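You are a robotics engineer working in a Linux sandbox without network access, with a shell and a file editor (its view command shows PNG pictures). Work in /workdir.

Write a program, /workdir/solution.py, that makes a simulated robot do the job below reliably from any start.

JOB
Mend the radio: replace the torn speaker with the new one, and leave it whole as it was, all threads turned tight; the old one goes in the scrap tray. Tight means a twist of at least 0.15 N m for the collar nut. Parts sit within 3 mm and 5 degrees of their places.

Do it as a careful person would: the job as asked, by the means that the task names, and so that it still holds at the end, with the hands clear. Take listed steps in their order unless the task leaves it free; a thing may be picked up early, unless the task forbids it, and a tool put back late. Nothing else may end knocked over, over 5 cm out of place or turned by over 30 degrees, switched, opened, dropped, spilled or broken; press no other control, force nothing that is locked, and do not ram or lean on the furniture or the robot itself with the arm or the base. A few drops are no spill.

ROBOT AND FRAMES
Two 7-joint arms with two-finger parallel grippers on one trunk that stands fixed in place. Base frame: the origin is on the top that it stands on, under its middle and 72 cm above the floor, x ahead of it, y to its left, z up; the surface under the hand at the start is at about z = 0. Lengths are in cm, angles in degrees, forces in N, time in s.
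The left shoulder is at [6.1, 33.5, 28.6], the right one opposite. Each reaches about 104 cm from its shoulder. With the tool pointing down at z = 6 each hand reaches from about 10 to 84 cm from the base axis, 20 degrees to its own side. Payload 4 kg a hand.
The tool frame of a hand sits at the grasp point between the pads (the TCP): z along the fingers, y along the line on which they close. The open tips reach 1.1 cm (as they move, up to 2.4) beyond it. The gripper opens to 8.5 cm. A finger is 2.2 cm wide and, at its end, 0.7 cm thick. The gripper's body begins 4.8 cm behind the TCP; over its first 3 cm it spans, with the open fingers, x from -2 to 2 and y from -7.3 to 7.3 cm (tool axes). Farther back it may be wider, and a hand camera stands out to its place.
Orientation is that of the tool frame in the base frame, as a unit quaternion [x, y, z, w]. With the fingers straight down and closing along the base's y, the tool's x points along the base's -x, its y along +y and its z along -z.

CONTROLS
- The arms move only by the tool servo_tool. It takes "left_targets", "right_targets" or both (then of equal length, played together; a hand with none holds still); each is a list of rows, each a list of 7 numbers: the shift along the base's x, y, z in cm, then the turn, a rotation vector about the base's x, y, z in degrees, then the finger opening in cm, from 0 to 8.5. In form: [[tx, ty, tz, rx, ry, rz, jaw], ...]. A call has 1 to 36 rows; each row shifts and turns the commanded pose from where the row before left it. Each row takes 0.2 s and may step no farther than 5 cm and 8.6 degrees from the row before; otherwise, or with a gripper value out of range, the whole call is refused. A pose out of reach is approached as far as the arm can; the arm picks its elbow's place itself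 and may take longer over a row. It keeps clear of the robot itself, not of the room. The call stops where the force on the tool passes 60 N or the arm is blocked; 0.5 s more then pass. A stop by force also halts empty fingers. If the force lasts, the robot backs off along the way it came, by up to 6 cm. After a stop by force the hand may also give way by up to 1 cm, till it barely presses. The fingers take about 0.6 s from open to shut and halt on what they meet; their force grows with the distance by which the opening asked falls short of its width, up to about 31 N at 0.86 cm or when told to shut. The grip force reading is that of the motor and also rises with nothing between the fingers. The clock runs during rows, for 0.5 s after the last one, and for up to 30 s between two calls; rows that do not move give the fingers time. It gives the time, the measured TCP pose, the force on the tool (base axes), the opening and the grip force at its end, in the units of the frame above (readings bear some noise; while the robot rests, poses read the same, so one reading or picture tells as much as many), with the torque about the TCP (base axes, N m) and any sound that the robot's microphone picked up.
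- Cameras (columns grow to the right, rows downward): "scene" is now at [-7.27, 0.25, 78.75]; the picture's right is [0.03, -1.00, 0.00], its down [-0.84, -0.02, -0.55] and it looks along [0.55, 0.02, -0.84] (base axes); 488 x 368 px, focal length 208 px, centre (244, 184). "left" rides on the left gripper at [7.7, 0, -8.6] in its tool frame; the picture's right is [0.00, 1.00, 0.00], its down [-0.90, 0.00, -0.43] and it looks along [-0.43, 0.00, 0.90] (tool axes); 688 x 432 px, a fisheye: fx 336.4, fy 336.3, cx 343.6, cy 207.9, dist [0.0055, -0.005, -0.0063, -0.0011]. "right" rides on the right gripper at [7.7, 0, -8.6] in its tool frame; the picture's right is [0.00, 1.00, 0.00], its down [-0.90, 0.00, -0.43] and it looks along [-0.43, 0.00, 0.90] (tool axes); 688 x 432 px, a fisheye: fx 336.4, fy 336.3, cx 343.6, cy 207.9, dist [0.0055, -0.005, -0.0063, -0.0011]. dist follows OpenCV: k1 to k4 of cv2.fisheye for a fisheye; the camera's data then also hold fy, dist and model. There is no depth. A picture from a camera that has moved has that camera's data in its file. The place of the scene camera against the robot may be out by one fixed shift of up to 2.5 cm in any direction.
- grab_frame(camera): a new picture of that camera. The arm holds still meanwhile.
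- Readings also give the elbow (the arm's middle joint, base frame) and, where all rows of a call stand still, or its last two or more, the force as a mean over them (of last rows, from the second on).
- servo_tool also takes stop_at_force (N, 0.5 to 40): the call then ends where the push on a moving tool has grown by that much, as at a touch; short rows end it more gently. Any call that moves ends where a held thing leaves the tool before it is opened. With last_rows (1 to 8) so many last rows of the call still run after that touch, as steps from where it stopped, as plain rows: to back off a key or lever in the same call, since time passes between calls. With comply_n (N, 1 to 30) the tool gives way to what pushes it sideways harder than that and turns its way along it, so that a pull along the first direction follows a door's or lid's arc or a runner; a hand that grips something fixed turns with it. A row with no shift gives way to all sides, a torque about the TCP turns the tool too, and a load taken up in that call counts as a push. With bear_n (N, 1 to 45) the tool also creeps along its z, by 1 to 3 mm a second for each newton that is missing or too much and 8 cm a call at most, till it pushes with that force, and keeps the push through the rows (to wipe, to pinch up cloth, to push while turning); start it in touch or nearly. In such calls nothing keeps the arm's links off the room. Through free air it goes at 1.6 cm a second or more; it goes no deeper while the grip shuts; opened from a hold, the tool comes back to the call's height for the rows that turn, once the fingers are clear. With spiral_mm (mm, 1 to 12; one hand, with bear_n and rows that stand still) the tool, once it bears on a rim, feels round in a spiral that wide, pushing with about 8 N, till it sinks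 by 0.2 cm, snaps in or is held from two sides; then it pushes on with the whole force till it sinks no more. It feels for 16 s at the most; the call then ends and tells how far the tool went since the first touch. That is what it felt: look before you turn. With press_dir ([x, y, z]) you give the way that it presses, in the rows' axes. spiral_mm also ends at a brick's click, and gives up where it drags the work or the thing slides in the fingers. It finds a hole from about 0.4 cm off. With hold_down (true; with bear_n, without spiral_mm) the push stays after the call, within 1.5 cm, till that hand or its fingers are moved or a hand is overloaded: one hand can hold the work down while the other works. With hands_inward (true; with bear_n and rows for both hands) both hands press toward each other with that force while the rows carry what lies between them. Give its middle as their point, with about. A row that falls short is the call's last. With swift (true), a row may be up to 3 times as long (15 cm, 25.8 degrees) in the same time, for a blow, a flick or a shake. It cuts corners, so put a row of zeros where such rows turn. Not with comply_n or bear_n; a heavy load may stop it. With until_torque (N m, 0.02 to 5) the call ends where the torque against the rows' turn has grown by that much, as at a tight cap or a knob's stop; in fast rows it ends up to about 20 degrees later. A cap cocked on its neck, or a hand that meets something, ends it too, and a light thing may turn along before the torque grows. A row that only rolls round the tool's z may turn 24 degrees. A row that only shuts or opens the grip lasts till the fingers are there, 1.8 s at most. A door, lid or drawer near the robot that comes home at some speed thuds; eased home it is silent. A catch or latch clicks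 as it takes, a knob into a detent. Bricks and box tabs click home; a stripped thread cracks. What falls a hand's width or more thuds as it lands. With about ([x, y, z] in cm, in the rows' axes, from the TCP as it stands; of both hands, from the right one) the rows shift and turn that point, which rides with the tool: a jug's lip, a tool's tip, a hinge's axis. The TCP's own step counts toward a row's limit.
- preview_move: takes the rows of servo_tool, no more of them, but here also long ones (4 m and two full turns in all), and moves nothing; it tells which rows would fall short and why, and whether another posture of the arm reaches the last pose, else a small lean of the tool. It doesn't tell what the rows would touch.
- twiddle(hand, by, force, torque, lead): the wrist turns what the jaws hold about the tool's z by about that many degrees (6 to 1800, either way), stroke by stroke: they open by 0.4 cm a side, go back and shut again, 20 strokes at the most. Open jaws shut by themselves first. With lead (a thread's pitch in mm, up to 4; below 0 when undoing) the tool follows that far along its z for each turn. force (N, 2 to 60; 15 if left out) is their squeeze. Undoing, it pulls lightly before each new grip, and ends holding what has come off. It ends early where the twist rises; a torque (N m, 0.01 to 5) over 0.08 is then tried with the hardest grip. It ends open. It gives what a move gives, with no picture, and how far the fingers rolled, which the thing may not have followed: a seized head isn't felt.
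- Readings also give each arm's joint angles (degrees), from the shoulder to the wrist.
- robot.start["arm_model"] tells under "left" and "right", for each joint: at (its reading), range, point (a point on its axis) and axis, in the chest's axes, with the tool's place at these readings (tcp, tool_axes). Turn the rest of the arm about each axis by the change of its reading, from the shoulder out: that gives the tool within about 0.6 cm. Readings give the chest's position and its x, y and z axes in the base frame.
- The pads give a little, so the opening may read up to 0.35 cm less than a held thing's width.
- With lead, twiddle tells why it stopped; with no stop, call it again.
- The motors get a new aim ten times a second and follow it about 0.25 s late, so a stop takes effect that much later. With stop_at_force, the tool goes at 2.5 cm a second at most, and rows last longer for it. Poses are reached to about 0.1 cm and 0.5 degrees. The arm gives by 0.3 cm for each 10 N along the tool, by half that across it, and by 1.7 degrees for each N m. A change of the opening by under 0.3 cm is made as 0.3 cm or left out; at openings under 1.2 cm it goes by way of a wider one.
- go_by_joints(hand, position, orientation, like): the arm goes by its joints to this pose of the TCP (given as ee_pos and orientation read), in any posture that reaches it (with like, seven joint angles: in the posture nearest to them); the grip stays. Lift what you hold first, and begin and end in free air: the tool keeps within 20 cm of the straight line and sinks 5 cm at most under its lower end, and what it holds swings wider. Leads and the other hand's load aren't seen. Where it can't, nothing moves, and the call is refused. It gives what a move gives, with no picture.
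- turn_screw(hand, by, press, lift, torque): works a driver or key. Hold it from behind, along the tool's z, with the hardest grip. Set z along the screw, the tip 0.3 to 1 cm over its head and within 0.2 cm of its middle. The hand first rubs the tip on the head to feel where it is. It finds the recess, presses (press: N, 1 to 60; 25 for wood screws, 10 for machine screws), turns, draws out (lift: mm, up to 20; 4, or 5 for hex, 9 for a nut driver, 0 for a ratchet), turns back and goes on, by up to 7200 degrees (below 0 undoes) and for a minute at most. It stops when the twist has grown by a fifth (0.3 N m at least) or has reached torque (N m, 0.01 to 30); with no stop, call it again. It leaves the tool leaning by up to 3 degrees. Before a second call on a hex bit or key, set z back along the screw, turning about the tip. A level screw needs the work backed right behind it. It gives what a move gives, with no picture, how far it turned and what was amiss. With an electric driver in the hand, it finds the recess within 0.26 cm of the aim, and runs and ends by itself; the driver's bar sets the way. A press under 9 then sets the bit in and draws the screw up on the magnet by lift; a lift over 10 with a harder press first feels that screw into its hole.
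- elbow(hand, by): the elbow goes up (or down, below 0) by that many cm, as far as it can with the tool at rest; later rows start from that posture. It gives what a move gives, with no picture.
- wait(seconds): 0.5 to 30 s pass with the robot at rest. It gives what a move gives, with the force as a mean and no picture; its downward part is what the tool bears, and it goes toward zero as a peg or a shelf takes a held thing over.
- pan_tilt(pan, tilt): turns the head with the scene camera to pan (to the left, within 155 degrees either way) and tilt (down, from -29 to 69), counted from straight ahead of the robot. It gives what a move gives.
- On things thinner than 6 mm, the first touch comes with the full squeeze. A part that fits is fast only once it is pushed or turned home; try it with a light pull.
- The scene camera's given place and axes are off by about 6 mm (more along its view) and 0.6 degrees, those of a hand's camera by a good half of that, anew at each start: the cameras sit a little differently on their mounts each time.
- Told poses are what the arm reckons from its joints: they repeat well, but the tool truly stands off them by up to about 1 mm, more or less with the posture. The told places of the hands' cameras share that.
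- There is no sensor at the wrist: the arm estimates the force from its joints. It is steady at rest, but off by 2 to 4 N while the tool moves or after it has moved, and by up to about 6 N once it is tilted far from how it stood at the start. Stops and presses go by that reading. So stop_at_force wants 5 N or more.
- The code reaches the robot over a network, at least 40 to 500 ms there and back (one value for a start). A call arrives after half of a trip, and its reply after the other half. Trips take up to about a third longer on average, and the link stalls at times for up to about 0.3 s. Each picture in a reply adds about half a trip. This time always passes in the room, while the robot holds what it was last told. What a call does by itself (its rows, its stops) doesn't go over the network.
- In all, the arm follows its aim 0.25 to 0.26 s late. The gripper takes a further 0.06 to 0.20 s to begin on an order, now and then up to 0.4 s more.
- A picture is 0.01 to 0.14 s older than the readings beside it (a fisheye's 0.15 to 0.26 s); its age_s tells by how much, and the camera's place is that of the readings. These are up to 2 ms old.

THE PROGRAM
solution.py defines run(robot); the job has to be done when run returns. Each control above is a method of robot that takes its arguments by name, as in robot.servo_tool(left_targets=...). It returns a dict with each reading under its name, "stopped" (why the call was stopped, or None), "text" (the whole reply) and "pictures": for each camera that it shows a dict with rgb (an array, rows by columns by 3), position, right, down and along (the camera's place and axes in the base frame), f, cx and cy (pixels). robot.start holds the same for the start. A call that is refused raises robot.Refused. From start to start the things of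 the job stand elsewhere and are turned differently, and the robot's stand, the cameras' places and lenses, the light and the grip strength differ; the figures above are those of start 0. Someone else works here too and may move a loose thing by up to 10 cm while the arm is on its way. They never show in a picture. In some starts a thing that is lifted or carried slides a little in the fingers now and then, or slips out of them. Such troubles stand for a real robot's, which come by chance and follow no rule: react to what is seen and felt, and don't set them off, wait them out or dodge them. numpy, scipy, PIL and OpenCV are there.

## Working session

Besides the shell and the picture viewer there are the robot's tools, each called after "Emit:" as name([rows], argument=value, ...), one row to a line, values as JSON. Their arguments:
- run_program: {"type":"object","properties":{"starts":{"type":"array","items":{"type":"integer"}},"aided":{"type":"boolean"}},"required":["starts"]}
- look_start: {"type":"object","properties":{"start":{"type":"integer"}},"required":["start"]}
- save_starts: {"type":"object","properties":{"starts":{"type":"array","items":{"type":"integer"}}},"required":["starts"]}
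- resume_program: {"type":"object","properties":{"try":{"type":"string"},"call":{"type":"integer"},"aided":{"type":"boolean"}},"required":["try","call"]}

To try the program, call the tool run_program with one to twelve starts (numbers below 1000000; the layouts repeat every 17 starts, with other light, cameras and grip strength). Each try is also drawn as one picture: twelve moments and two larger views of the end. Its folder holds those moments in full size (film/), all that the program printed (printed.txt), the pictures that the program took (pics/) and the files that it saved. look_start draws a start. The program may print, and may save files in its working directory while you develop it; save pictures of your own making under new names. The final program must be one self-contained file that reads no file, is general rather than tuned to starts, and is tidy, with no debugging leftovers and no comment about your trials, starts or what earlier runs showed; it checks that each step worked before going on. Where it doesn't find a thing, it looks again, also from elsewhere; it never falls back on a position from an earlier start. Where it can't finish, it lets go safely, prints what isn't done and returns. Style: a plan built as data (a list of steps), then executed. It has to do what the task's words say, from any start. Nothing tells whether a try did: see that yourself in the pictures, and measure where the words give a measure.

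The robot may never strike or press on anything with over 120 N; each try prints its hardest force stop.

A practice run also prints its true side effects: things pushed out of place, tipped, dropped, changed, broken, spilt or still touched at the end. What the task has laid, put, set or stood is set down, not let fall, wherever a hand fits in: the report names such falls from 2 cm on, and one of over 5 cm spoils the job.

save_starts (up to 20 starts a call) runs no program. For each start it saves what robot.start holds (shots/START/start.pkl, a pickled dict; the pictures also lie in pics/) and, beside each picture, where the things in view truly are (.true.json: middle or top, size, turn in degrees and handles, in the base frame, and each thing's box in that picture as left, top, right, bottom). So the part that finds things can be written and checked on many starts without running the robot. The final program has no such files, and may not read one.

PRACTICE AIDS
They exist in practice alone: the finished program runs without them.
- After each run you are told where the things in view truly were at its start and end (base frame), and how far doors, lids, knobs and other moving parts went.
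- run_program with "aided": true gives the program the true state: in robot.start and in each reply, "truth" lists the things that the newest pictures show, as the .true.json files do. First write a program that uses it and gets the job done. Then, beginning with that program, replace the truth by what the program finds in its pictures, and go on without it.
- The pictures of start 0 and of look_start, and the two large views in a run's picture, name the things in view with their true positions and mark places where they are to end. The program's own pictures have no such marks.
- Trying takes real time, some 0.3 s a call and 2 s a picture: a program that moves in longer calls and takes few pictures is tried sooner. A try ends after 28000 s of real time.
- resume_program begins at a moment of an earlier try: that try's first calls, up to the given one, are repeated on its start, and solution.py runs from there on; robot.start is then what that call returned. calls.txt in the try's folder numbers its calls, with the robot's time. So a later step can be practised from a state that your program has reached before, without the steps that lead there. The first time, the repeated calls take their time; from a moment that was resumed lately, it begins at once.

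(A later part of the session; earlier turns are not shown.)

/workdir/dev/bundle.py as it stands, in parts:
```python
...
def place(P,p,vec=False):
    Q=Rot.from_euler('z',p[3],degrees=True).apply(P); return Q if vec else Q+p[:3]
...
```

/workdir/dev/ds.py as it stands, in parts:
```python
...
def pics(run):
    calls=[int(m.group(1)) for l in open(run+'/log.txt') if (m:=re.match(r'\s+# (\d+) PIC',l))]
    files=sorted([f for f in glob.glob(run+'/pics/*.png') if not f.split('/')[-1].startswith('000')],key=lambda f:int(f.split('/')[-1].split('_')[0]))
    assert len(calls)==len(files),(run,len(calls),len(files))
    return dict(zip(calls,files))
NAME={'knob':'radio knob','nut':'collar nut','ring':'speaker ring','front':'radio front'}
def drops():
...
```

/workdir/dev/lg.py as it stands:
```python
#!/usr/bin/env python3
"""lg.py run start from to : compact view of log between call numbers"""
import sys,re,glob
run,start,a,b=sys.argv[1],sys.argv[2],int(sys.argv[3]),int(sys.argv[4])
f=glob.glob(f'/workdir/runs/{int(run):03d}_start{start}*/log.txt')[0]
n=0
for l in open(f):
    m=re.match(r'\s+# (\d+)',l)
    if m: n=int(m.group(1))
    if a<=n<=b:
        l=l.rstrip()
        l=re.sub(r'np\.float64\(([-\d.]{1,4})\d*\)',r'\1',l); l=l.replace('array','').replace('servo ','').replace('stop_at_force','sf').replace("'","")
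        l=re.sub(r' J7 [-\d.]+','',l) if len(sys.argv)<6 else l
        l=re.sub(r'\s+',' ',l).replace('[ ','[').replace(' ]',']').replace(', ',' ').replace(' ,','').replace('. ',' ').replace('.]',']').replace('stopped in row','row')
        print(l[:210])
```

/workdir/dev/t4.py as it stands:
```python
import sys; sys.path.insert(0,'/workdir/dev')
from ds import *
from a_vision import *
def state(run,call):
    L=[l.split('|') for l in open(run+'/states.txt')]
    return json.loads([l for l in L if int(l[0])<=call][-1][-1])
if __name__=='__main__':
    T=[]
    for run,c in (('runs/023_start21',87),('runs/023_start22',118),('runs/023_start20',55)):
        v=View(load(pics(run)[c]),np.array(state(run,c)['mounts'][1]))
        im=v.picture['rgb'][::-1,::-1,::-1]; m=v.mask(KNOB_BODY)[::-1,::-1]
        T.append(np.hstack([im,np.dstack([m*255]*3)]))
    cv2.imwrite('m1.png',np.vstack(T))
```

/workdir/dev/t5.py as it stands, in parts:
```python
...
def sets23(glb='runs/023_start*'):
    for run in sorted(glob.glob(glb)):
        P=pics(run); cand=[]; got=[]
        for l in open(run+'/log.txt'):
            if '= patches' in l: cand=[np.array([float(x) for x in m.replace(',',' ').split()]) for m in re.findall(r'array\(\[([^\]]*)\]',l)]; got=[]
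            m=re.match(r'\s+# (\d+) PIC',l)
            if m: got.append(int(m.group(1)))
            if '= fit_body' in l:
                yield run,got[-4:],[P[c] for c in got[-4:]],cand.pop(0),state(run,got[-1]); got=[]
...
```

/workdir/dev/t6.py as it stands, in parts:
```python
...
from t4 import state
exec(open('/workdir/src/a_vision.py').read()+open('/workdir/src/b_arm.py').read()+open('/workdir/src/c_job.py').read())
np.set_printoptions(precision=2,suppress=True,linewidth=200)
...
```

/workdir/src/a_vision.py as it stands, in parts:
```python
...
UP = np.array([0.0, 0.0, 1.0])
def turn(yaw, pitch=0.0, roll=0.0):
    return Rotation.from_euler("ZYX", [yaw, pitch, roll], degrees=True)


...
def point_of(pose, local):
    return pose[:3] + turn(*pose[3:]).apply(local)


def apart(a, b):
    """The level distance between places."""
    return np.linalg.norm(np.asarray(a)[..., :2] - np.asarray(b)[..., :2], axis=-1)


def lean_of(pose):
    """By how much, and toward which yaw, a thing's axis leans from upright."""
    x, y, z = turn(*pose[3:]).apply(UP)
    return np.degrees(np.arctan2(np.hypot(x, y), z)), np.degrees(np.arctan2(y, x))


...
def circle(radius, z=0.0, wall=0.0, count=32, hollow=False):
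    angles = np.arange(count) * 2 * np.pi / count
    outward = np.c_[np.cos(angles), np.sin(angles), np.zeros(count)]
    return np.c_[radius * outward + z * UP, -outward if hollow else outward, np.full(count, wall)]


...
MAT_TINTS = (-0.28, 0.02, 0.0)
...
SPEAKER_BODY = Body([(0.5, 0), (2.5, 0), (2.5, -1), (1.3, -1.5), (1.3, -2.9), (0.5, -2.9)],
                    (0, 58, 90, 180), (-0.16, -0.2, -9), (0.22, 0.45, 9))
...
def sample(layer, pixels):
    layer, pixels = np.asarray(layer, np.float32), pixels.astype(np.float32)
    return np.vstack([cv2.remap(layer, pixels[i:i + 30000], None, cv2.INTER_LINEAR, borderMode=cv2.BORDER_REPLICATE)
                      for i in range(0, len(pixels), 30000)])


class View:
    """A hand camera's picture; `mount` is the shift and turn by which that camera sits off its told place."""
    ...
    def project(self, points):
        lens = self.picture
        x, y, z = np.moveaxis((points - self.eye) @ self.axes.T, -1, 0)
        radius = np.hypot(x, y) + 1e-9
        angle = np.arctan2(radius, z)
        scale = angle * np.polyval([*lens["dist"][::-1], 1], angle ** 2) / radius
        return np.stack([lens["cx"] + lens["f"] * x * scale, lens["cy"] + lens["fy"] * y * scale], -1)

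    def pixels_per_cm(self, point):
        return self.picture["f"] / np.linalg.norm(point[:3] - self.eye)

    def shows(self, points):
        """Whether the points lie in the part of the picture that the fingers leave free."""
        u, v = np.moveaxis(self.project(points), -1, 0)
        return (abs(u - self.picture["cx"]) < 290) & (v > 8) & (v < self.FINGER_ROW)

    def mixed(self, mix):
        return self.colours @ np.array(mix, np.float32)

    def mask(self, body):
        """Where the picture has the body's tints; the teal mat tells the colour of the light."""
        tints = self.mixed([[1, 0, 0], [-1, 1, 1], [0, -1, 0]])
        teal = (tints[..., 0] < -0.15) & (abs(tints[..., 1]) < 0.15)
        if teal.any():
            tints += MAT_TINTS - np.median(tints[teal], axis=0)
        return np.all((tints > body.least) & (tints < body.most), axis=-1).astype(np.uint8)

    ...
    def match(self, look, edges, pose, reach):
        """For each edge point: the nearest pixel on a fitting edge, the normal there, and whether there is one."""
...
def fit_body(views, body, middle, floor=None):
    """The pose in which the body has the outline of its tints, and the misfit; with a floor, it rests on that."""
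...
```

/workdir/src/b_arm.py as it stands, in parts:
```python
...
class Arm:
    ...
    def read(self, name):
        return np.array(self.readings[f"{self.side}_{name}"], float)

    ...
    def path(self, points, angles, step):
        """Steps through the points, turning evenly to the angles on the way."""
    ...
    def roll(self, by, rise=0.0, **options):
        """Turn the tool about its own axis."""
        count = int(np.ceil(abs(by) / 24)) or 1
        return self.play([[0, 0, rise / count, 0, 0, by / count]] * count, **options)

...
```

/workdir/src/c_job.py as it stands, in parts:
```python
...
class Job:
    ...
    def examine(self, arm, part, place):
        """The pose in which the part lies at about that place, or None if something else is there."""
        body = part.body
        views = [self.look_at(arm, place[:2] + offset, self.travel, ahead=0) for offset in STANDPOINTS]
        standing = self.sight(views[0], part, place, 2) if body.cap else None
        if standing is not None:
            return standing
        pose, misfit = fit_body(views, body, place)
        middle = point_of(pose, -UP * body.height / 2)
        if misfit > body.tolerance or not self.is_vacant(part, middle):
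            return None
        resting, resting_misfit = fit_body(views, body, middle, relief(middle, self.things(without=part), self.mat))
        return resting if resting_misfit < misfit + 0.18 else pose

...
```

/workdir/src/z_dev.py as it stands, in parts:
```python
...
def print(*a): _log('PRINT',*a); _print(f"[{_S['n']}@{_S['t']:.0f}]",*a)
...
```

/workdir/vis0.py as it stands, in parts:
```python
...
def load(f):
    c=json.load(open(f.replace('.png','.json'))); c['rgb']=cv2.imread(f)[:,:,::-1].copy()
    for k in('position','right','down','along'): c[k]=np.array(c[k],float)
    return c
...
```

```bash
cd /workdir && cat > dev/ev.py <<'E'
#!/usr/bin/env python3
"""ev.py run start [from to]: events of the recoveries"""
import sys,re,glob
run,start=sys.argv[1:3]; a,b=(int(x) for x in (sys.argv[3:5] or (0,99999)))
f=glob.glob(f'/workdir/runs/{int(run):03d}_start{start}/log.txt')[0]
n=0; out=''; part=None; rec=False
def nums(l): return [float(x) for x in re.findall(r'-?\d+\.\d*(?:e-?\d+)?',l)]
for l in open(f):
    m=re.match(r'\s+# (\d+)',l)
    if m: n=int(m.group(1))
    if not a<=n<=b: continue
    if l.startswith('DROP'): out+=f"\n{n} "+' '.join(l.split()[:4]); 
    elif l.startswith('PRINT') and 'dropped' not in l: out+=f"\n{n} !! "+l[6:110].strip()
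    elif l.startswith('> recover'): part=l.split()[-1]; rec=True
    elif re.match(r'> (take_off|put_on|scrap)',l): rec=False
    elif rec and 'TRUE' in l and part in l and 'turned' not in l: out+=' T('+' '.join(re.sub(r'[(),]','',l).split()[-5:-2]+[l.split()[-1]])+')'
    elif l.startswith('> examine'): out+=f' ex{n}'
    elif '= fit_body' in l: v=nums(l); import math; le=math.degrees(math.acos(max(-1,min(1,math.cos(math.radians(v[4]))*math.cos(math.radians(v[5])))))); out+=f"[{v[0]:.1f} {v[1]:.1f} {v[2]:.1f} {le:.0f} m{v[6]:.2f}]"
    elif re.match(r'> (fetch|tip|fetch_front) ',l+' '): out+=f' {l.split()[1].upper()}{n}'
print(out)
E
python3 dev/ev.py 24 21; python3 dev/ev.py 24 23
```

```text
47 DROP near knob take_off T(32.5 10.3 2.2 0) T(44.6 11.3 8.6 0) ex54
100 DROP far knob take_off T(52.5 2.8 2.2 180) ex106[52.6 2.8 1.4 174 m0.08][52.6 2.9 1.2 180 m0.20] FETCH116 T(31.3 -9.0 2.2 180) ex130[31.3 -9.0 1.3 175 m0.20][31.3 -9.0 1.2 180 m0.24] TIP140 T(31.5 -9.5 2.3 90) ex154[31.1 -8.6 2.5 89 m0.17][31.2 -8.6 2.3 90 m0.23] TIP164 T(31.8 -10.0 2.2 0) ex180
321 DROP far nut take_off T(42.8 9.3 6.8 0) ex327[42.8 9.4 6.6 179 m0.05][42.8 9.4 7.4 0 m0.05] FETCH337 T(30.9 -9.0 1.8 0) ex351[31.0 -8.9 1.6 177 m0.03][31.0 -8.9 2.4 0 m0.07]
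391 DROP front take_off 0.46 T(35.1 18.8 5.3 43)
441 DROP ring take_off 0.37 T(43.4 11.1 5.8 90) ex444[43.9 11.2 6.0 90 m0.14][43.9 11.2 6.2 90 m0.15] FETCH454 T(31.1 -9.1 4.0 90) ex468[30.9 -8.5 4.2 90 m0.11][30.9 -8.5 4.1 90 m0.12] TIP478 T(31.1 -9.2 1.7 0) ex494[31.2 -9.1 2.3 1 m0.06][31.2 -9.1 2.2 0 m0.15]
537 DROP torn speaker scrap T(45.0 18.8 3.9 74) ex545[42.2 19.4 3.2 98 m0.61] ex555[31.1 16.4 1.6 95 m0.59] ex565[39.9 11.2 6.4 59 m0.55] ex577[42.1 19.5 3.1 100 m0.55] ex587[40.4 10.6 5.8 61 m0.36][40.4 10.6 5.9 58 m0.40] FETCH597 T(40.5 -10.3 4.2 76) ex611[40.8 -6.5 2.6 88 m0.57] ex621[35.3 -6.0 2.8 92 m0.75] ex631[34.2 -11.8 3.6 60 m0.59] ex643[42.9 -8.0 3.8 63 m0.63] ex653[32.6 3.2 4.0 100 m1.24] ex663[33.6 16.4 2.1 66 m0.57] ex675[35.7 -4.1 3.2 62 m0.76] ex685[42.8 -8.1 4.0 97 m0.74] ex695[32.0 -6.5 4.6 62 m0.73] ex707[42.9 -8.0 3.9 56 m0.61] ex717[42.1 -0.9 3.8 64 m0.81] ex727[18.7 -4.5 0.4 91 m0.57] ex739[40.3 -9.8 4.2 65 m0.49] ex749[35.3 -7.6 4.3 60 m0.60] ex759[40.9 -6.5 2.4 94 m0.58] ex771[31.1 16.4 1.7 99 m0.51] ex781[43.4 0.1 2.3 84 m0.73] ex791[31.4 8.1 2.7 94 m1.10]
801 !! scrap torn speaker: the torn speaker is nowhere to be seen
822 !! put on new speaker: the radio is nowhere to be seen
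834 !! put on new speaker: the radio is nowhere to be seen
846 !! put on new speaker: the radio is nowhere to be seen
858 !! put on new speaker: the radio is nowhere to be seen
870 !! put on new speaker: the radio is nowhere to be seen
882 !! put on new speaker: the radio is nowhere to be seen
894 !! put on new speaker: the radio is nowhere to be seen
906 !! put on new speaker: the radio is nowhere to be seen
908 !! Stopped: too many mishaps in one step. Not done: put on new speaker; put on ring; put on front; put on n

50 DROP near knob take_off T(33.5 13.5 2.2 180) ex57[33.5 13.4 1.3 178 m0.26][33.5 13.4 1.1 180 m0.29] FETCH67 T(31.0 -8.9 2.2 180) ex81[31.0 -9.0 1.4 178 m0.18][31.0 -9.0 1.1 180 m0.26] TIP91
99 !! take off near knob: the fingers missed the near knob T(33.0 0.3 2.2 180) ex103[33.0 0.1 1.3 171 m0.15][33.0 0.2 1.1 180 m0.23] FETCH113 T(31.1 -9.0 2.2 180) ex129[31.0 -9.1 1.4 179 m0.17][31.0 -9.1 1.1 180 m0.24] TIP139 T(31.1 -9.6 2.4 90) ex155[30.7 -8.7 2.5 86 m0.25][30.8 -8.7 2.3 90 m0.30] TIP165 T(31.2 -10.1 2.2 0) ex179
285 DROP near nut take_off T(34.1 5.4 1.8 0) T(44.7 11.3 6.8 0) ex292[34.0 5.2 1.6 177 m0.07][34.0 5.3 2.3 0 m0.09]
374 DROP far nut take_off T(41.9 4.3 1.8 180) ex381[41.9 4.2 1.3 175 m0.04][41.9 4.2 1.1 180 m0.07] FETCH391 T(31.1 -9.0 1.8 180) ex406[31.1 -9.1 1.4 175 m0.04][31.0 -9.1 2.3 0 m0.12]
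443 DROP front take_off 0.1 T(40.6 17.4 8.5 12)
491 DROP ring take_off 0.82 T(46.1 4.3 1.7 0) ex495[46.0 4.3 2.3 3 m0.12][46.0 4.3 2.1 0 m0.18] FETCH505 T(31.5 -8.8 1.7 0) ex519[31.4 -8.8 2.2 1 m0.09][31.4 -8.8 2.1 0 m0.14]
604 DROP ring put_on 0.81
607 !! put on ring: the right arm didn't get there (out of reach)
609 !! put on ring: the right arm didn't get there (out of reach)
611 !! put on ring: the right arm didn't get there (out of reach)
613 !! put on ring: the right arm didn't get there (out of reach)
615 !! put on ring: the right arm didn't get there (out of reach)
617 !! put on ring: the right arm didn't get there (out of reach)
619 !! put on ring: the right arm didn't get there (out of reach)
622 !! letting go: the right arm didn't get there (out of reach)
622 !! Stopped: too many mishaps in one step. Not done: put on ring; put on front; put on near nut; put on far
```

```bash
cd /workdir && cat > dev/t8.py <<'E'
import sys,time; sys.path.insert(0,'/workdir/dev')
from ds import *
from t4 import state
exec(open('/workdir/src/a_vision.py').read())
def strip(run,c0,c,body,h=8,n=5,S=240,side=1):
    P=pics(run); st=state(run,c0); c=np.array(c,float); A=[];B=[]
    for k in [k for k in P if k>=c0][:n]:
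        v=View(load(P[k]),np.array(st['mounts'][side])); cc=v.project(c); kk=S/(2*h*336/np.linalg.norm(v.eye-c)); M=np.array([[-kk,0,S/2+kk*cc[0]],[0,-kk,S/2+kk*cc[1]]])
        A.append(cv2.warpAffine(np.ascontiguousarray(v.picture['rgb'][:,:,::-1]),M,(S,S),flags=cv2.INTER_CUBIC)); cv2.putText(A[-1],str(k),(2,12),0,0.45,(0,255,255),1)
        B.append(np.dstack([cv2.warpAffine(v.mask(body)*255,M,(S,S))]*3))
    return np.vstack([np.hstack(A),np.hstack(B)])
if __name__=='__main__':
    cv2.imwrite('m1.png',np.vstack([strip('runs/024_start21',546,(43,17,3.9),SPEAKER_BODY,9),strip('runs/024_start21',588,(42,14,3.9),SPEAKER_BODY,9)]))
E
python3 dev/t8.py; python3 dev/lg.py 24 23 598 612 j | cut -c1-190
```

```text
 # 598 965 r 1 [0.03 -0.01 0.05 -0.21] -> [49.64 0.28 3.33] [-15.6 -0.1 0.6] F [-0.4 -0.3 -0.3] Tz 0.15 gap 7.04 0.1 J7 80.7
 # 599 967 r 1 [0 0 0 0] -> [49.63 0.27 3.28] [-15.6 -0.1 0.6] F [-1.1 0.0 0.4] Tz 0.13 gap 5.75 29.7 J7 80.6
 # 600 968 r 3 [0 0 2.35 0] -> [49.56 0.2 5.59] [-15.6 -0.1 0.6] F [0.7 0.6 0.0] Tz 0.03 gap 5.75 29.4 J7 81.4
 # 601 972 r 16 [-6.04 16.74 3.14 -0] -> [43.56 16.94 8.71] [-15.6 -0.2 0] F [0.6 -0.2 -0.7] Tz 0.04 gap 5.75 29.7 J7 78.6
 # 602 973 r 7 [0 0 1.2 5.86] -> [43.51 16.87 9.4] [-15.5 19.9 -12.7] F [-0.6 -0.7 -0.4] Tz -0.22 gap 5.75 30.4 J7 112.4
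 # 603 974 r 3 [0.05 0.07 0.51 3.45] -> [43.52 16.88 9.47] [-15.6 20.4 -12.7] F [-0.1 -0.5 -1.2] Tz -0.13 gap 5.75 30.5 J7 114.4
 # 604 975 r 1 [0 0 0 0] -> [43.51 16.87 9.46] [-15.5 20.4 -12.8] F [-0.1 -0.5 -1.2] Tz -0.14 gap 7.79 0.1 J7 114.4
DROP ring put_on 0.81 1 [43.51 16.87 9.46]
 # 605 977 r 1 [0 0 1.5 0] -> [43.43 16.8 10.91] [-15.5 20.4 -12.5] F [-0.1 -0.8 -1.0] Tz -0.27 gap 7.79 0.0 J7 113.8
PRINT put on ring: dropped
> recover ring
> steady_radio
> search ring
 # 606 978 r 2 [0 0 2.72 0] -> [43.35 16.75 11.62] [-15.5 20.3 -12.4] F [0.6 -0.6 -1.0] Tz -0.23 gap 7.79 0.0 J7 113.9
 # 607 980 r 2 [0.08 0.05 2.01 0] -> [43.43 16.8 12.75] [-15.4 20.2 -11.8] F [0.9 0.3 -0.8] Tz -0.05 gap 7.79 0.0 J7 113.1
PRINT put on ring: the right arm didnt get there (out of reach)
> recover ring
> steady_radio
> search ring
 # 608 980 r 1 [0 0 0.88 0] -> [43.38 16.83 12.72] [-15.2 20 -11.9] F [0.6 0.3 -1.0] Tz -0.02 gap 7.79 0.1 J7 113.2
 # 609 981 r 1 [0.05 -0.03 0.91 0] -> [43.38 16.83 12.72] [-15.2 20 -11.9] F [0.6 0.3 -1.1] Tz -0.03 gap 7.79 0.1 J7 113.2
PRINT put on ring: the right arm didnt get there (out of reach)
> recover ring
> steady_radio
> search ring
 # 610 982 r 1 [0 0 0.91 0] -> [43.38 16.83 12.72] [-15.2 20 -11.9] F [0.7 0.3 -1.1] Tz -0.02 gap 7.79 0.1 J7 113.2
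 # 611 983 r 1 [0 0 0.91 0] -> [43.38 16.83 12.72] [-15.2 20 -11.9] F [0.6 0.2 -1.1] Tz -0.03 gap 7.79 0.0 J7 113.2
PRINT put on ring: the right arm didnt get there (out of reach)
> recover ring
> steady_radio
> search ring
 # 612 984 r 1 [0 0 0.91 0] -> [43.38 16.83 12.72] [-15.2 20 -11.9] F [0.6 0.3 -1.1] Tz -0.03 gap 7.79 0.1 J7 113.2
```

View /workdir/m1.png

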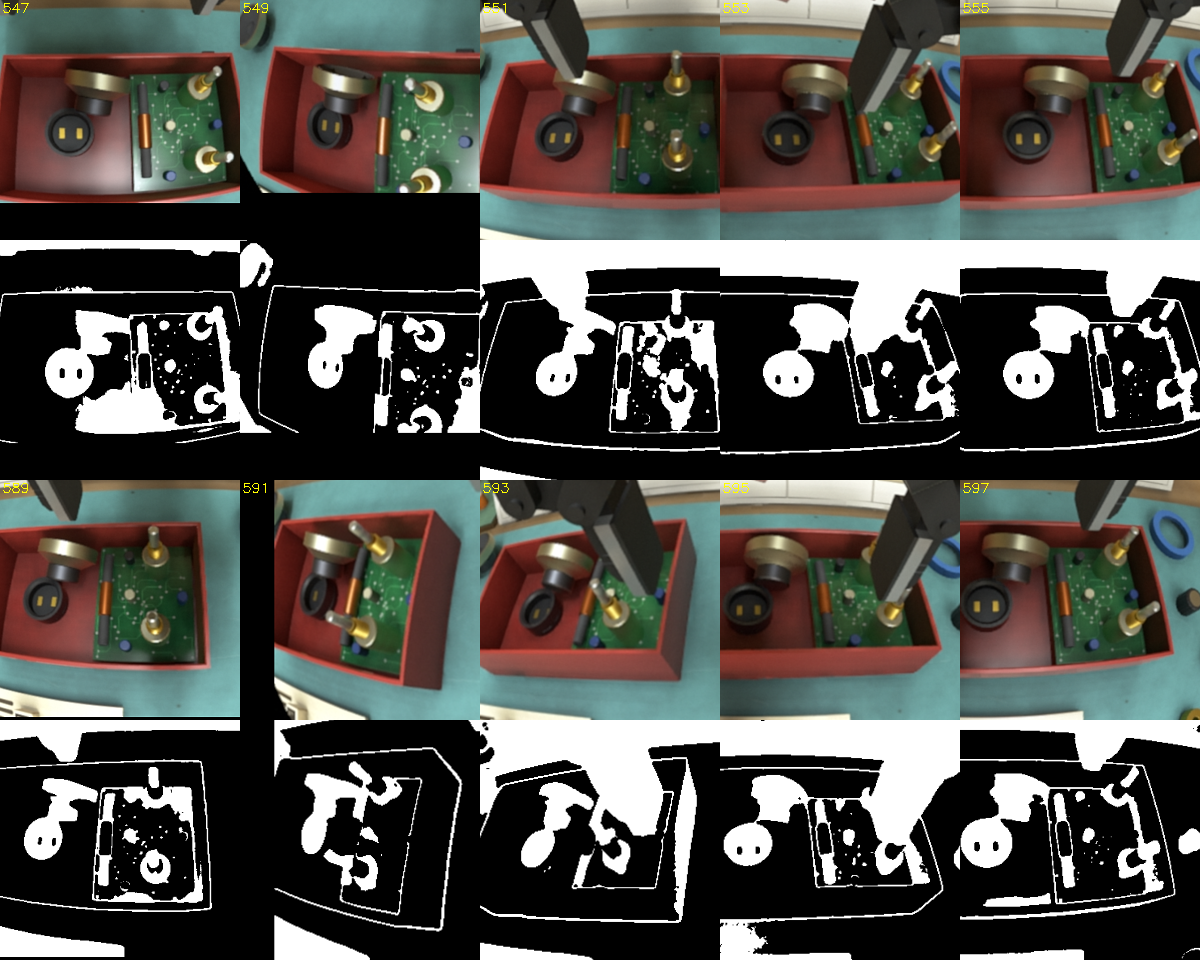

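```bash
cd /workdir && cat > dev/t9.py <<'E'
import sys,time; sys.path.insert(0,'/workdir/dev')
from t8 import *
np.set_printoptions(precision=2,suppress=True,linewidth=200)
def views(run,c0,n=5,side=1):
    P=pics(run); st=state(run,c0)
    return [View(load(P[k]),np.array(st['mounts'][side])) for k in [k for k in P if k>=c0][:n]]
if __name__=='__main__':
  for most in (0.22,0.32,0.42):
    SPEAKER_BODY.most=(most,0.45,9)
    for c0 in (546,578):
        V=views('runs/024_start21',c0)
        p,m=fit_body(V,SPEAKER_BODY,np.array([45,18.8,3.9])); print(most,c0,point_of(p,-UP*1.45),np.round(lean_of(p)),m)
    p,m=fit_body(views('runs/024_start21',588),SPEAKER_BODY,np.array([40.4,10.6,5])); print('  false',point_of(p,-UP*1.45),m)
  v=V[0]; t=v.mixed([[1, 0, 0], [-1, 1, 1], [0, -1, 0]]); teal = (t[..., 0] < -0.15) & (abs(t[..., 1]) < 0.15); t+=MAT_TINTS-np.median(t[teal],axis=0)
  T=[]
  for v in V:
    t=v.mixed([[1, 0, 0], [-1, 1, 1], [0, -1, 0]]); teal = (t[..., 0] < -0.15) & (abs(t[..., 1]) < 0.15); t+=MAT_TINTS-np.median(t[teal],axis=0)
    c=np.array([44,19,3.9]); S=260; cc=v.project(c); kk=S/(2*6*336/np.linalg.norm(v.eye-c)); M=np.array([[-kk,0,S/2+kk*cc[0]],[0,-kk,S/2+kk*cc[1]]])
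    W=lambda im: cv2.warpAffine(np.ascontiguousarray(im),M,(S,S),flags=cv2.INTER_CUBIC)
    g=np.sqrt(sum((cv2.Sobel(v.colours,cv2.CV_32F,a,1-a)**2).sum(-1) for a in (0,1)))/8
    T.append(np.vstack([W(v.picture['rgb'][:,:,::-1]),cv2.applyColorMap(W(np.clip((t[...,0]+0.2)*255,0,255).astype(np.uint8)),cv2.COLORMAP_JET),np.dstack([W(np.clip(g*1000,0,255).astype(np.uint8))]*3)]))
  cv2.imwrite('m1.png',np.hstack(T))
E
python3 dev/t9.py
```

```text
0.22 546 [45.22 18.63  4.3 ] [ 86. -11.] 0.47972016680510304
0.22 578 [45.65 18.53  4.11] [ 61. -89.] 0.4480969086296486
  false [40.4  11.    5.49] 0.518835588634052
0.32 546 [45.34 18.87  4.21] [ 60. -43.] 0.3771709854133773
0.32 578 [45.17 18.63  4.08] [ 58. -14.] 0.34200147793280217
  false [40.42 10.89  5.39] 0.5720433362259253
0.42 546 [45.34 18.1   4.23] [60. 40.] 0.4038256701136325
0.42 578 [45.7  19.37  4.45] [ 92. -87.] 0.3174052868365552
  false [39.92 10.59  5.89] 0.5399693571851606
```

View /workdir/m1.png

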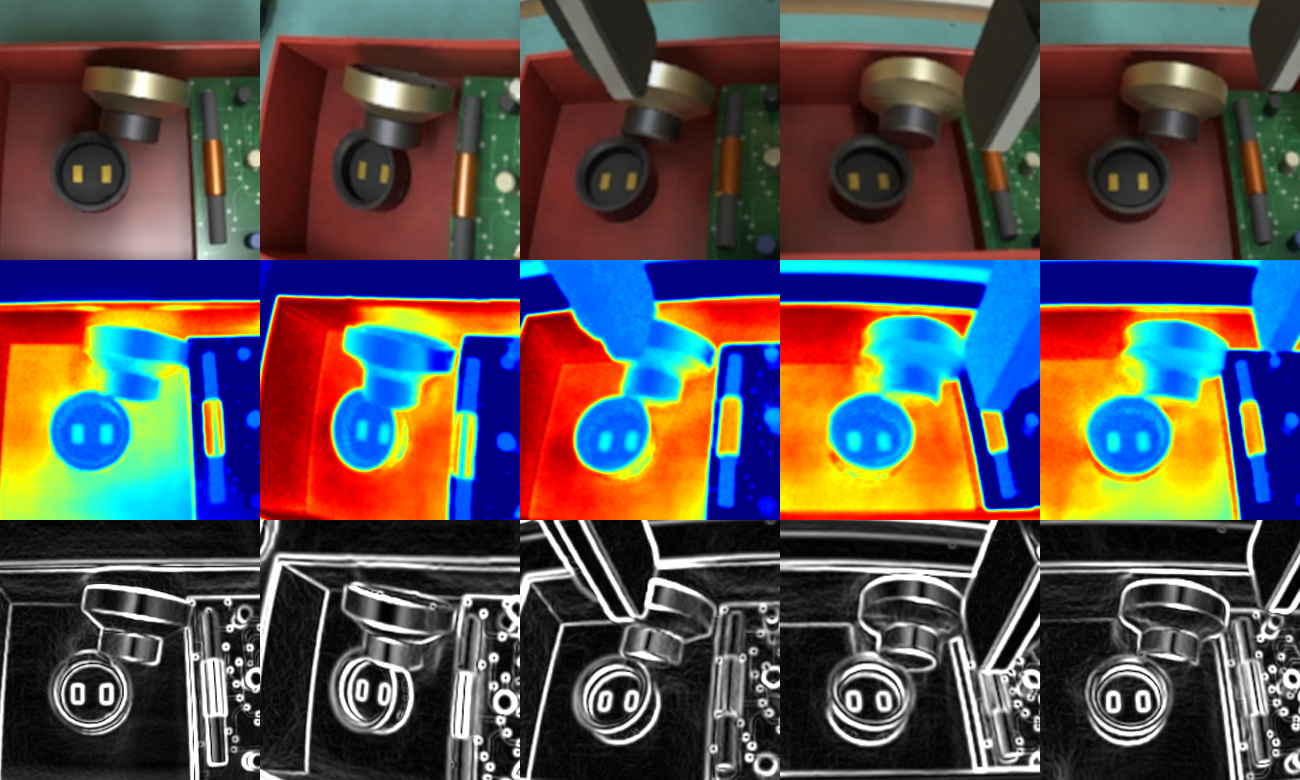

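```bash
cd /workdir && cat > dev/samples.py <<'E'
"""all examine sets with the truth: (tag, kind, files, mount, place, true centre or None, true tilt, radio, closed)"""
import sys,pickle; sys.path.insert(0,'/workdir/dev')
from ds import *
from t4 import state
def nums(l): return [float(x) for x in re.findall(r'-?\d+\.\d*(?:e-?\d+)?',l)]
def from_runs(glb):
    for run in sorted(glob.glob(glb)):
        P=pics(run); truth={}; cur=None; lines=open(run+'/log.txt').read().split('\n'); sets=[]; n=0; lasttrue={}
        for l in lines:
            m=re.match(r'\s+# (\d+)',l)
            if m: n=int(m.group(1))
            if l.startswith('> examine'): cur=dict(name=l[10:].strip(),calls=[],run=run,tag=run.split('/')[-1].replace('_start','/')+f':{n}'); sets.append(cur)
            if cur is not None and m and 'PIC' in l and len(cur['calls'])<5: cur['calls'].append(n)
        for s in sets:
            if len(s['calls'])<5: continue
            s['files']=[P[c] for c in s['calls']]; st=state(run,s['calls'][0]); s['state']=st
            s['side']='left' if 'left' in s['files'][0] else 'right'; s['mount']=np.array(st['mounts'][s['side']=='right'])
            yield s
if __name__=='__main__':
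    print(sorted(glob.glob('runs/024_start21/pics/*'))[:8])
E
python3 dev/samples.py; grep -n -A3 -m2 'examine' runs/024_start21/log.txt | cut -c1-200; grep -m3 patches runs/024_start21/log.txt
```

```text
['runs/024_start21/pics/000_left.json', 'runs/024_start21/pics/000_left.png', 'runs/024_start21/pics/000_right.json', 'runs/024_start21/pics/000_right.png', 'runs/024_start21/pics/000_scene.json', 'runs/024_start21/pics/000_scene.png', 'runs/024_start21/pics/006_right.json', 'runs/024_start21/pics/006_right.png']
100:> examine near knob
101-  # 55 94 r servo 5 [  4.91   0.03 -12.33  -0.11]  -> [37.34, 10.22, 13.58] [ 0.1  0.1 -0.2] F [1.0, -2.0, 1.0] Tz -0.02 gap 8.48 0.0 J7 123.8  
102-  # 56 PIC right
103-  # 57 96 r servo 5 [  1.04 -14.     0.1   -0.11]  -> [38.37, -3.78, 13.74] [-0.3 -0.1  0.1] F [1.0, -1.6, 0.7] Tz -0.05 gap 8.48 0.0 J7 135.2  
--
186:> examine far knob
187-  # 107 166 r servo 6 [ 11.89  -7.14 -12.33   0.  ]  -> [56.12, 2.44, 13.6] [-0.  -0.1  0.2] F [0.6, -1.2, 0.2] Tz -0.02 gap 8.51 0.0 J7 140.6  
188-  # 108 PIC right
189-  # 109 168 r servo 5 [ -0.12 -13.93   0.08   0.  ]  -> [55.9, -11.47, 13.79] [-0.   0.3 -0.2] F [0.7, -0.1, 0.5] Tz 0.0 gap 8.51 0.0 J7 151.5  
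      = patches [array([32.43, 10.24,  2.13]), array([38.03, 18.64,  7.13]), array([38.03, 21.44,  7.13])]
      = patches [array([52.56,  2.51,  2.13]), array([55.36, 17.31,  2.13]), array([55.36, -2.29,  2.13])]
      = patches [array([31.4 , -9.  ,  2.13]), array([ 43.8 , -19.4 ,   2.13]), array([ 20.6 , -20.2 ,   2.13])]
```

```bash
cd /workdir && cat > dev/samples.py <<'E'
"""all examine sets with the truth"""
import sys,pickle; sys.path.insert(0,'/workdir/dev')
from ds import *
from t4 import state
from t5 import sets23
def nums(l): return [float(x) for x in re.findall(r'-?\d+\.?\d*(?:e-?\d+)?',l)]
def from_runs(glb):
    for run in sorted(glob.glob(glb)):
        P=pics(run); cur=None; sets=[]; n=0; T=[]; cands=[]
        for l in open(run+'/log.txt'):
            m=re.match(r'\s+# (\d+)',l)
            if m: n=int(m.group(1))
            if re.match(r'> (fetch|tip) |DROP',l) or 'slipped' in l: T=[]
            if 'TRUE' in l: T.append(l)
            if '= patches' in l: cands=[np.array(nums(x)) for x in re.findall(r'array\(\[([^\]]*)\]',l)]
            if l.startswith('> examine'): cur=dict(name=l[10:].strip(),calls=[],at=[],T=T,cands=cands,tag=run.split('/')[-1].replace('_start','/')+f':{n}'); sets.append(cur)
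            if cur is not None and m and len(cur['calls'])<5:
                if 'PIC' in l: cur['calls'].append(n); cur['at'].append(last)
                else: last=np.array(nums(l.split('->')[1])[:3])
        for s in sets:
            if len(s['calls'])<5: continue
            files=[P[c] for c in s['calls']]; st=state(run,s['calls'][0]); kind=s['name'].split()[-1]
            xy=(s['at'][2]+s['at'][3])[:2]/2+[2,0]; place=min(s['cands'],key=lambda c:np.linalg.norm(c[:2]-xy),default=np.r_[xy,2.5])
            if np.linalg.norm(place[:2]-xy)>2.5: place=np.r_[xy,2.5]
            C=[nums(l) for l in s['T'] if NAME.get(kind,s['name']) in l]; C=[c for c in C if np.linalg.norm(c[:2]-place[:2])<(3.5 if kind=='speaker' else 2)]
            yield dict(tag=s['tag'],kind=kind,files=files,mount=np.array(st['mounts']['left' not in files[0]]),place=place,true=np.array(C[-1][:3]) if C else None,tilt=C[-1][4] if C else None,radio=np.array(st['radio']),closed=st['parts']['front'][1])
def old():
    for i,d in enumerate(drops()):
        t=d['true']; kind=d['name'].split()[-1]
        if t and kind!='front': yield dict(tag=f'020:{i}',kind=kind,files=d['files'],mount=np.array(d['state']['mounts'][d['side']=='right']),place=np.array(t['centre'])+np.random.default_rng(i).normal(0,0.4,3),true=np.array(t['centre']),tilt=t['tilt'],radio=np.array(d['state']['radio']),closed=d['state']['closed'])
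    TR={('20',147):((39.4,11.3,8.7),0),('20',282):((31.1,-9,2.2),0),('21',65):((39.5,11.3,8.7),0),('22',74):((40,3.3,2.4),90),('22',96):((31,-9.3,2.4),90)}
    for run,calls,files,c,st in sets23():
        t=TR.get((run[-2:],calls[0]),(None,None))
        yield dict(tag=f'023/{run[-2:]}:{calls[0]}',kind='knob',files=files,mount=np.array(st['mounts'][1]),place=c,true=t[0] and np.array(t[0]),tilt=t[1],radio=np.array(st['radio']),closed=True)
if __name__=='__main__':
    S=list(old())+list(from_runs('runs/02[4-9]_start*'))+list(from_runs('runs/0[3-9]?_start*'))
    pickle.dump(S,open('/workdir/dev/samples.pkl','wb'))
    import collections; print(collections.Counter((s['kind'],s['true'] is not None) for s in S))
E
python3 dev/samples.py
cat > dev/eb.py <<'E'
import sys,time,pickle; sys.path.insert(0,'/workdir/dev')
from ds import *
exec(open('/workdir/src/a_vision.py').read())
from functools import lru_cache
np.set_printoptions(precision=2,suppress=True,linewidth=200)

class Shape:
    def __init__(self, profile):
        self.profile = np.array(profile, float)
        self.radius, self.height = self.profile[:, 0].max(), -self.profile[:, 1].min()
        self.profile[:,1]+=self.height/2
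        solid = cv2.fillPoly(np.zeros((1000, 1000), np.uint8), [np.int32(100 * self.profile + 500)], 1)
        self.solid = cv2.erode(solid, np.ones((5, 5)))

    @lru_cache(None)
    def edges(self, angle):
        eye, rows = turn(0, angle).apply(UP), []
        for start, end in zip(self.profile, np.roll(self.profile, -1, axis=0)):
            ring = circle(start[0], start[1], count=int(start[0] * 50 / self.radius) or 1)
            rows.append(np.c_[ring[:, :3], np.cross(UP, ring[:, 3:6])][:len(ring) * (start[0] > 0)])
            outward, upward = end - start
            if abs(outward * eye[Z]) < abs(upward * eye[X]):
                cosine = outward * eye[Z] / (upward * eye[X])
                count = int(apart(start, end) * 8 / self.radius)
                for side in (-1, 1):
                    plane = np.array([[cosine, side * np.sqrt(1 - cosine ** 2), 0], UP])
                    places = start + np.outer((np.arange(count) + 0.5) / count, end - start)
                    rows.append(np.c_[places @ plane, np.tile((end - start) @ plane / apart(start, end), (count, 1))])
        rows = np.vstack(rows)
        rays = rows[:, None, :3] + np.arange(0.1, 2 * self.radius, 0.1)[:, None] * eye
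        cells = np.clip(np.int32(100 * np.stack([rays[..., Z], apart(rays, (0, 0))]) + 500), 0, 999)
        return rows[~self.solid[tuple(cells)].any(1) & (abs(rows[:, 3:] @ eye) < 0.9)]

SH=dict(knob=Shape([(0,0),(0.83,0),(1.12,-0.1),(1.14,-1.9),(0.35,-1.9),(0.35,-1),(0,-1)]),
 nut=Shape([(0.58,0),(1.28,0),(1.28,-0.8),(0.95,-0.8),(0.95,-1.2),(0.58,-1.2)]),
 ring=Shape([(2.15,0),(2.9,0),(2.9,-1),(2.55,-1),(2.55,-0.5),(2.15,-0.5)]),
 speaker=Shape([(0,0),(2.27,0),(2.5,0),(2.5,-1),(1.3,-1.7),(1.3,-2.9),(0,-2.9)]))
TAU=0.03
def edge_field(view):
    dx, dy = (cv2.Sobel(view.colours, cv2.CV_32F, order, 1 - order, scale=1 / 8) for order in (1, 0))
    return np.dstack([(dx * dx - dy * dy).mean(2), 2 * (dx * dy).mean(2)]) / ((dx * dx + dy * dy).mean(2) + TAU ** 2)[..., None]

def placed(view, body, middle, axis):
    ray = (view.eye - middle) / np.linalg.norm(view.eye - middle)
    side = np.cross(axis, ray + 1e-6); side /= np.linalg.norm(side)
    frame = np.array([np.cross(side, axis), side, axis])
    rows = body.edges(2 * round(np.degrees(np.arccos(np.clip(axis @ ray, -1, 1))) / 2))
    points = middle + rows[:, :3] @ frame
    pixels = view.project(points)
    along = view.project(points + 0.01 * rows[:, 3:] @ frame) - pixels
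    return pixels, along

def scores(views, fields, body, middle, axis, shifts):
    out=[]
    for view, field in zip(views, fields):
        pixels, along = placed(view, body, middle, axis)
        angle = 2 * np.arctan2(along[:, 1], along[:, 0])
        moved = view.project(middle + shifts) - view.project(middle)
        out.append((sample(field, pixels + moved[:, None]).reshape(len(shifts),-1) @ -np.c_[np.cos(angle), np.sin(angle)].ravel().astype(np.float32), len(pixels)))
    return out

def cube(n):
    t=np.arange(-n,n+1); return np.stack(np.meshgrid(t,t,t),-1).reshape(-1,3)
BASE=0.3
def fit_edges(views, body, middle):
    raw=[edge_field(v) for v in views]; step=0.1+0.13*body.radius; spread=0.3
    k=np.arange(100)+0.5; z=1-k/50; a=k*2.39996
    H=[(middle,np.array([np.sqrt(1-zz*zz)*np.cos(aa),np.sqrt(1-zz*zz)*np.sin(aa),zz])) for zz,aa in zip(z,a)]
    shifts=cube(6)
    for level,keep in enumerate((16,8,4,2,1)):
        fields=[cv2.GaussianBlur(f,(0,0),max(0.7,0.5*step*v.pixels_per_cm(middle))) for f,v in zip(raw,views)]
        def climb(c,ax):
            r=scores(views,fields,body,c,ax,shifts*step); tot=sum(s-BASE*(level>0)*n for s,n in r); i=tot.argmax()
            return tot[i],c+shifts[i]*step,ax,sorted([s[i]/n for s,n in r],reverse=True)
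        if level==0: R=[climb(*h) for h in H]
        else: R=[max((climb(c,Rotation.from_rotvec(np.cross(ax,d)*spread).apply(ax)) for d in DIRS),key=lambda x:x[0]) for _,c,ax,_ in R]
        R=sorted(R,key=lambda x:-x[0]); last=R; R=R[:keep]
        step/=1.7; spread/=1.8; shifts=cube(2)
        if level==2: rivals=last
    return R[0],rivals
DIRS=np.vstack([np.zeros(3),np.eye(3),-np.eye(3)])
def tile(v,body,c,ax,S=110):
    cc=v.project(c); h=(body.radius*1.5+0.3)*336/np.linalg.norm(v.eye-c); k=S/(2*h)
    im=cv2.warpAffine(np.ascontiguousarray(v.picture['rgb'][:,:,::-1]),np.array([[-k,0,S/2+k*cc[0]],[0,-k,S/2+k*cc[1]]]),(S,S),flags=cv2.INTER_CUBIC)
    for u in placed(v,body,c,ax)[0]: cv2.circle(im,tuple(np.round(S/2-k*(u-cc)).astype(int).tolist()),0,(0,0,255),-1)
    return im
def one(s):
    V=[View(load(f),s['mount']) for f in s['files']]; V=[v for v in V if v.shows(s['place'])]
    if len(V)<2: return None,None
    body=SH[s['kind']]; t0=time.time(); (sc,c,ax,per),riv=fit_edges(V,body,s['place']); lean=np.degrees(np.arccos(ax[2]))
    rv=[f"{np.degrees(np.arccos(a[2])):.0f}:{x/riv[0][0]:.2f}" for x,_,a,_ in riv if a@riv[0][2]<0.7][:1]
    ok='' if s['true'] is None else ('ok ' if abs(lean-s['tilt'])<15 and np.linalg.norm(c-s['true'])<0.4 else 'BAD')
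    txt=f"{s['kind']} {ok or 'neg'} {s['tag']} true {s['tilt']} fit {lean:.0f} {c-s['true'] if ok else c} {np.array(per)} m3 {np.mean(per[:3]):.2f} {rv} {time.time()-t0:.0f}s"
    T=[tile(v,body,c,ax) for v in (V+V)[1:4]]; cv2.putText(T[0],s['tag'],(2,12),0,0.4,(0,255,255),1)
    return txt,np.hstack(T)
if __name__=='__main__':
    from multiprocessing import Pool
    S=[s for s in pickle.load(open('/workdir/dev/samples.pkl','rb')) if eval(sys.argv[1])]
    with Pool(2) as p: R=[r for r in p.map(one,S) if r[0]]
    for t,_ in sorted(R,key=lambda r:r[0]): print(t)
    T=[r[1] for r in sorted(R,key=lambda r:r[0])][:48]
    while len(T)%4: T.append(T[0]*0)
    cv2.imwrite('m1.png',np.vstack([np.hstack(T[i:i+4]) for i in range(0,len(T),4)]))
E
OMP_NUM_THREADS=1 python3 dev/eb.py "s['kind']=='speaker' and (s['true'] is not None or '24/21:5' in s['tag'])"
```

```text
Counter({('knob', True): 46, ('knob', False): 38, ('nut', True): 28, ('speaker', False): 21, ('speaker', True): 19, ('ring', True): 10})
speaker BAD 024/21:545 true 74.0 fit 64 [-2.59 -3.61 -3.73] [0.64 0.51 0.24 0.21 0.15] m3 0.47 ['20:0.78'] 4s
speaker neg 024/21:555 true None fit 118 [34.03 19.52  4.91] [0.56 0.55 0.22 0.13 0.08] m3 0.44 ['117:-7.07'] 4s
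speaker neg 024/21:565 true None fit 54 [39.42 10.46  6.58] [0.54 0.44 0.3  0.3  0.26] m3 0.43 ['89:0.10'] 4s
speaker neg 024/21:577 true None fit 67 [41.92 15.63 -0.12] [0.55 0.53 0.43 0.17 0.14] m3 0.51 ['13:0.97'] 4s
speaker neg 024/21:587 true None fit 53 [39.47 10.55  6.59] [0.58 0.45 0.25 0.25 0.25] m3 0.43 ['48:0.98'] 3s
speaker ok  020:0 true 58 fit 58 [-0.01  0.1  -0.01] [0.75 0.75 0.74 0.69] m3 0.75 ['12:0.37'] 3s
speaker ok  020:11 true 180 fit 180 [-0.07  0.03 -0.04] [0.77 0.77 0.76 0.74] m3 0.77 ['11:0.94'] 3s
speaker ok  020:12 true 58 fit 58 [-0.05 -0.01 -0.03] [0.83 0.8  0.76 0.76] m3 0.80 ['13:0.08'] 3s
speaker ok  020:17 true 0 fit 3 [0.1  0.05 0.18] [0.9  0.87 0.8  0.78] m3 0.86 [] 3s
speaker ok  020:20 true 0 fit 7 [ 0.28  0.03 -0.06] [0.85 0.78 0.66 0.65] m3 0.76 [] 3s
speaker ok  020:21 true 58 fit 59 [ 0.08  0.03 -0.03] [0.77 0.76 0.75 0.72] m3 0.76 ['18:-0.01'] 3s
speaker ok  020:27 true 0 fit 0 [-0.2   0.08 -0.01] [0.82 0.78 0.76 0.75] m3 0.79 [] 3s
speaker ok  020:28 true 58 fit 58 [-0.11  0.19  0.01] [0.8  0.78 0.77 0.74] m3 0.78 ['7:0.34'] 3s
speaker ok  020:34 true 58 fit 59 [-0.07  0.01  0.  ] [0.84 0.79 0.78 0.77] m3 0.80 ['14:0.21'] 3s
speaker ok  020:40 true 58 fit 58 [0.06 0.17 0.16] [0.79 0.74 0.74 0.73] m3 0.76 ['12:0.30'] 3s
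speaker ok  020:5 true 58 fit 59 [0.07 0.06 0.02] [0.79 0.76 0.75 0.75] m3 0.77 ['12:0.41'] 3s
speaker ok  024/20:492 true 58.0 fit 58 [-0.04  0.01 -0.05] [0.72 0.68 0.63 0.56 0.54] m3 0.68 [] 3s
speaker ok  024/20:518 true 59.0 fit 60 [-0.03  0.04  0.08] [0.72 0.66 0.66 0.62 0.6 ] m3 0.68 ['22:0.09'] 3s
speaker ok  024/20:542 true 58.0 fit 57 [0.02 0.06 0.01] [0.76 0.73 0.67 0.65 0.61] m3 0.72 ['8:0.29'] 4s
speaker ok  024/20:566 true 0.0 fit 2 [-0.01  0.1  -0.05] [0.87 0.75 0.7  0.59 0.51] m3 0.77 [] 4s
speaker ok  024/21:739 true 76.0 fit 76 [0.1 0.1 0. ] [0.67 0.61 0.61 0.53 0.52] m3 0.63 ['55:0.12'] 3s
speaker ok  024/22:348 true 0.0 fit 3 [-0.01 -0.04  0.09] [0.88 0.7  0.64 0.55 0.51] m3 0.74 [] 4s
speaker ok  024/22:372 true 0.0 fit 2 [ 0.03 -0.04 -0.08] [0.84 0.75 0.73 0.63 0.53] m3 0.77 [] 3s
```

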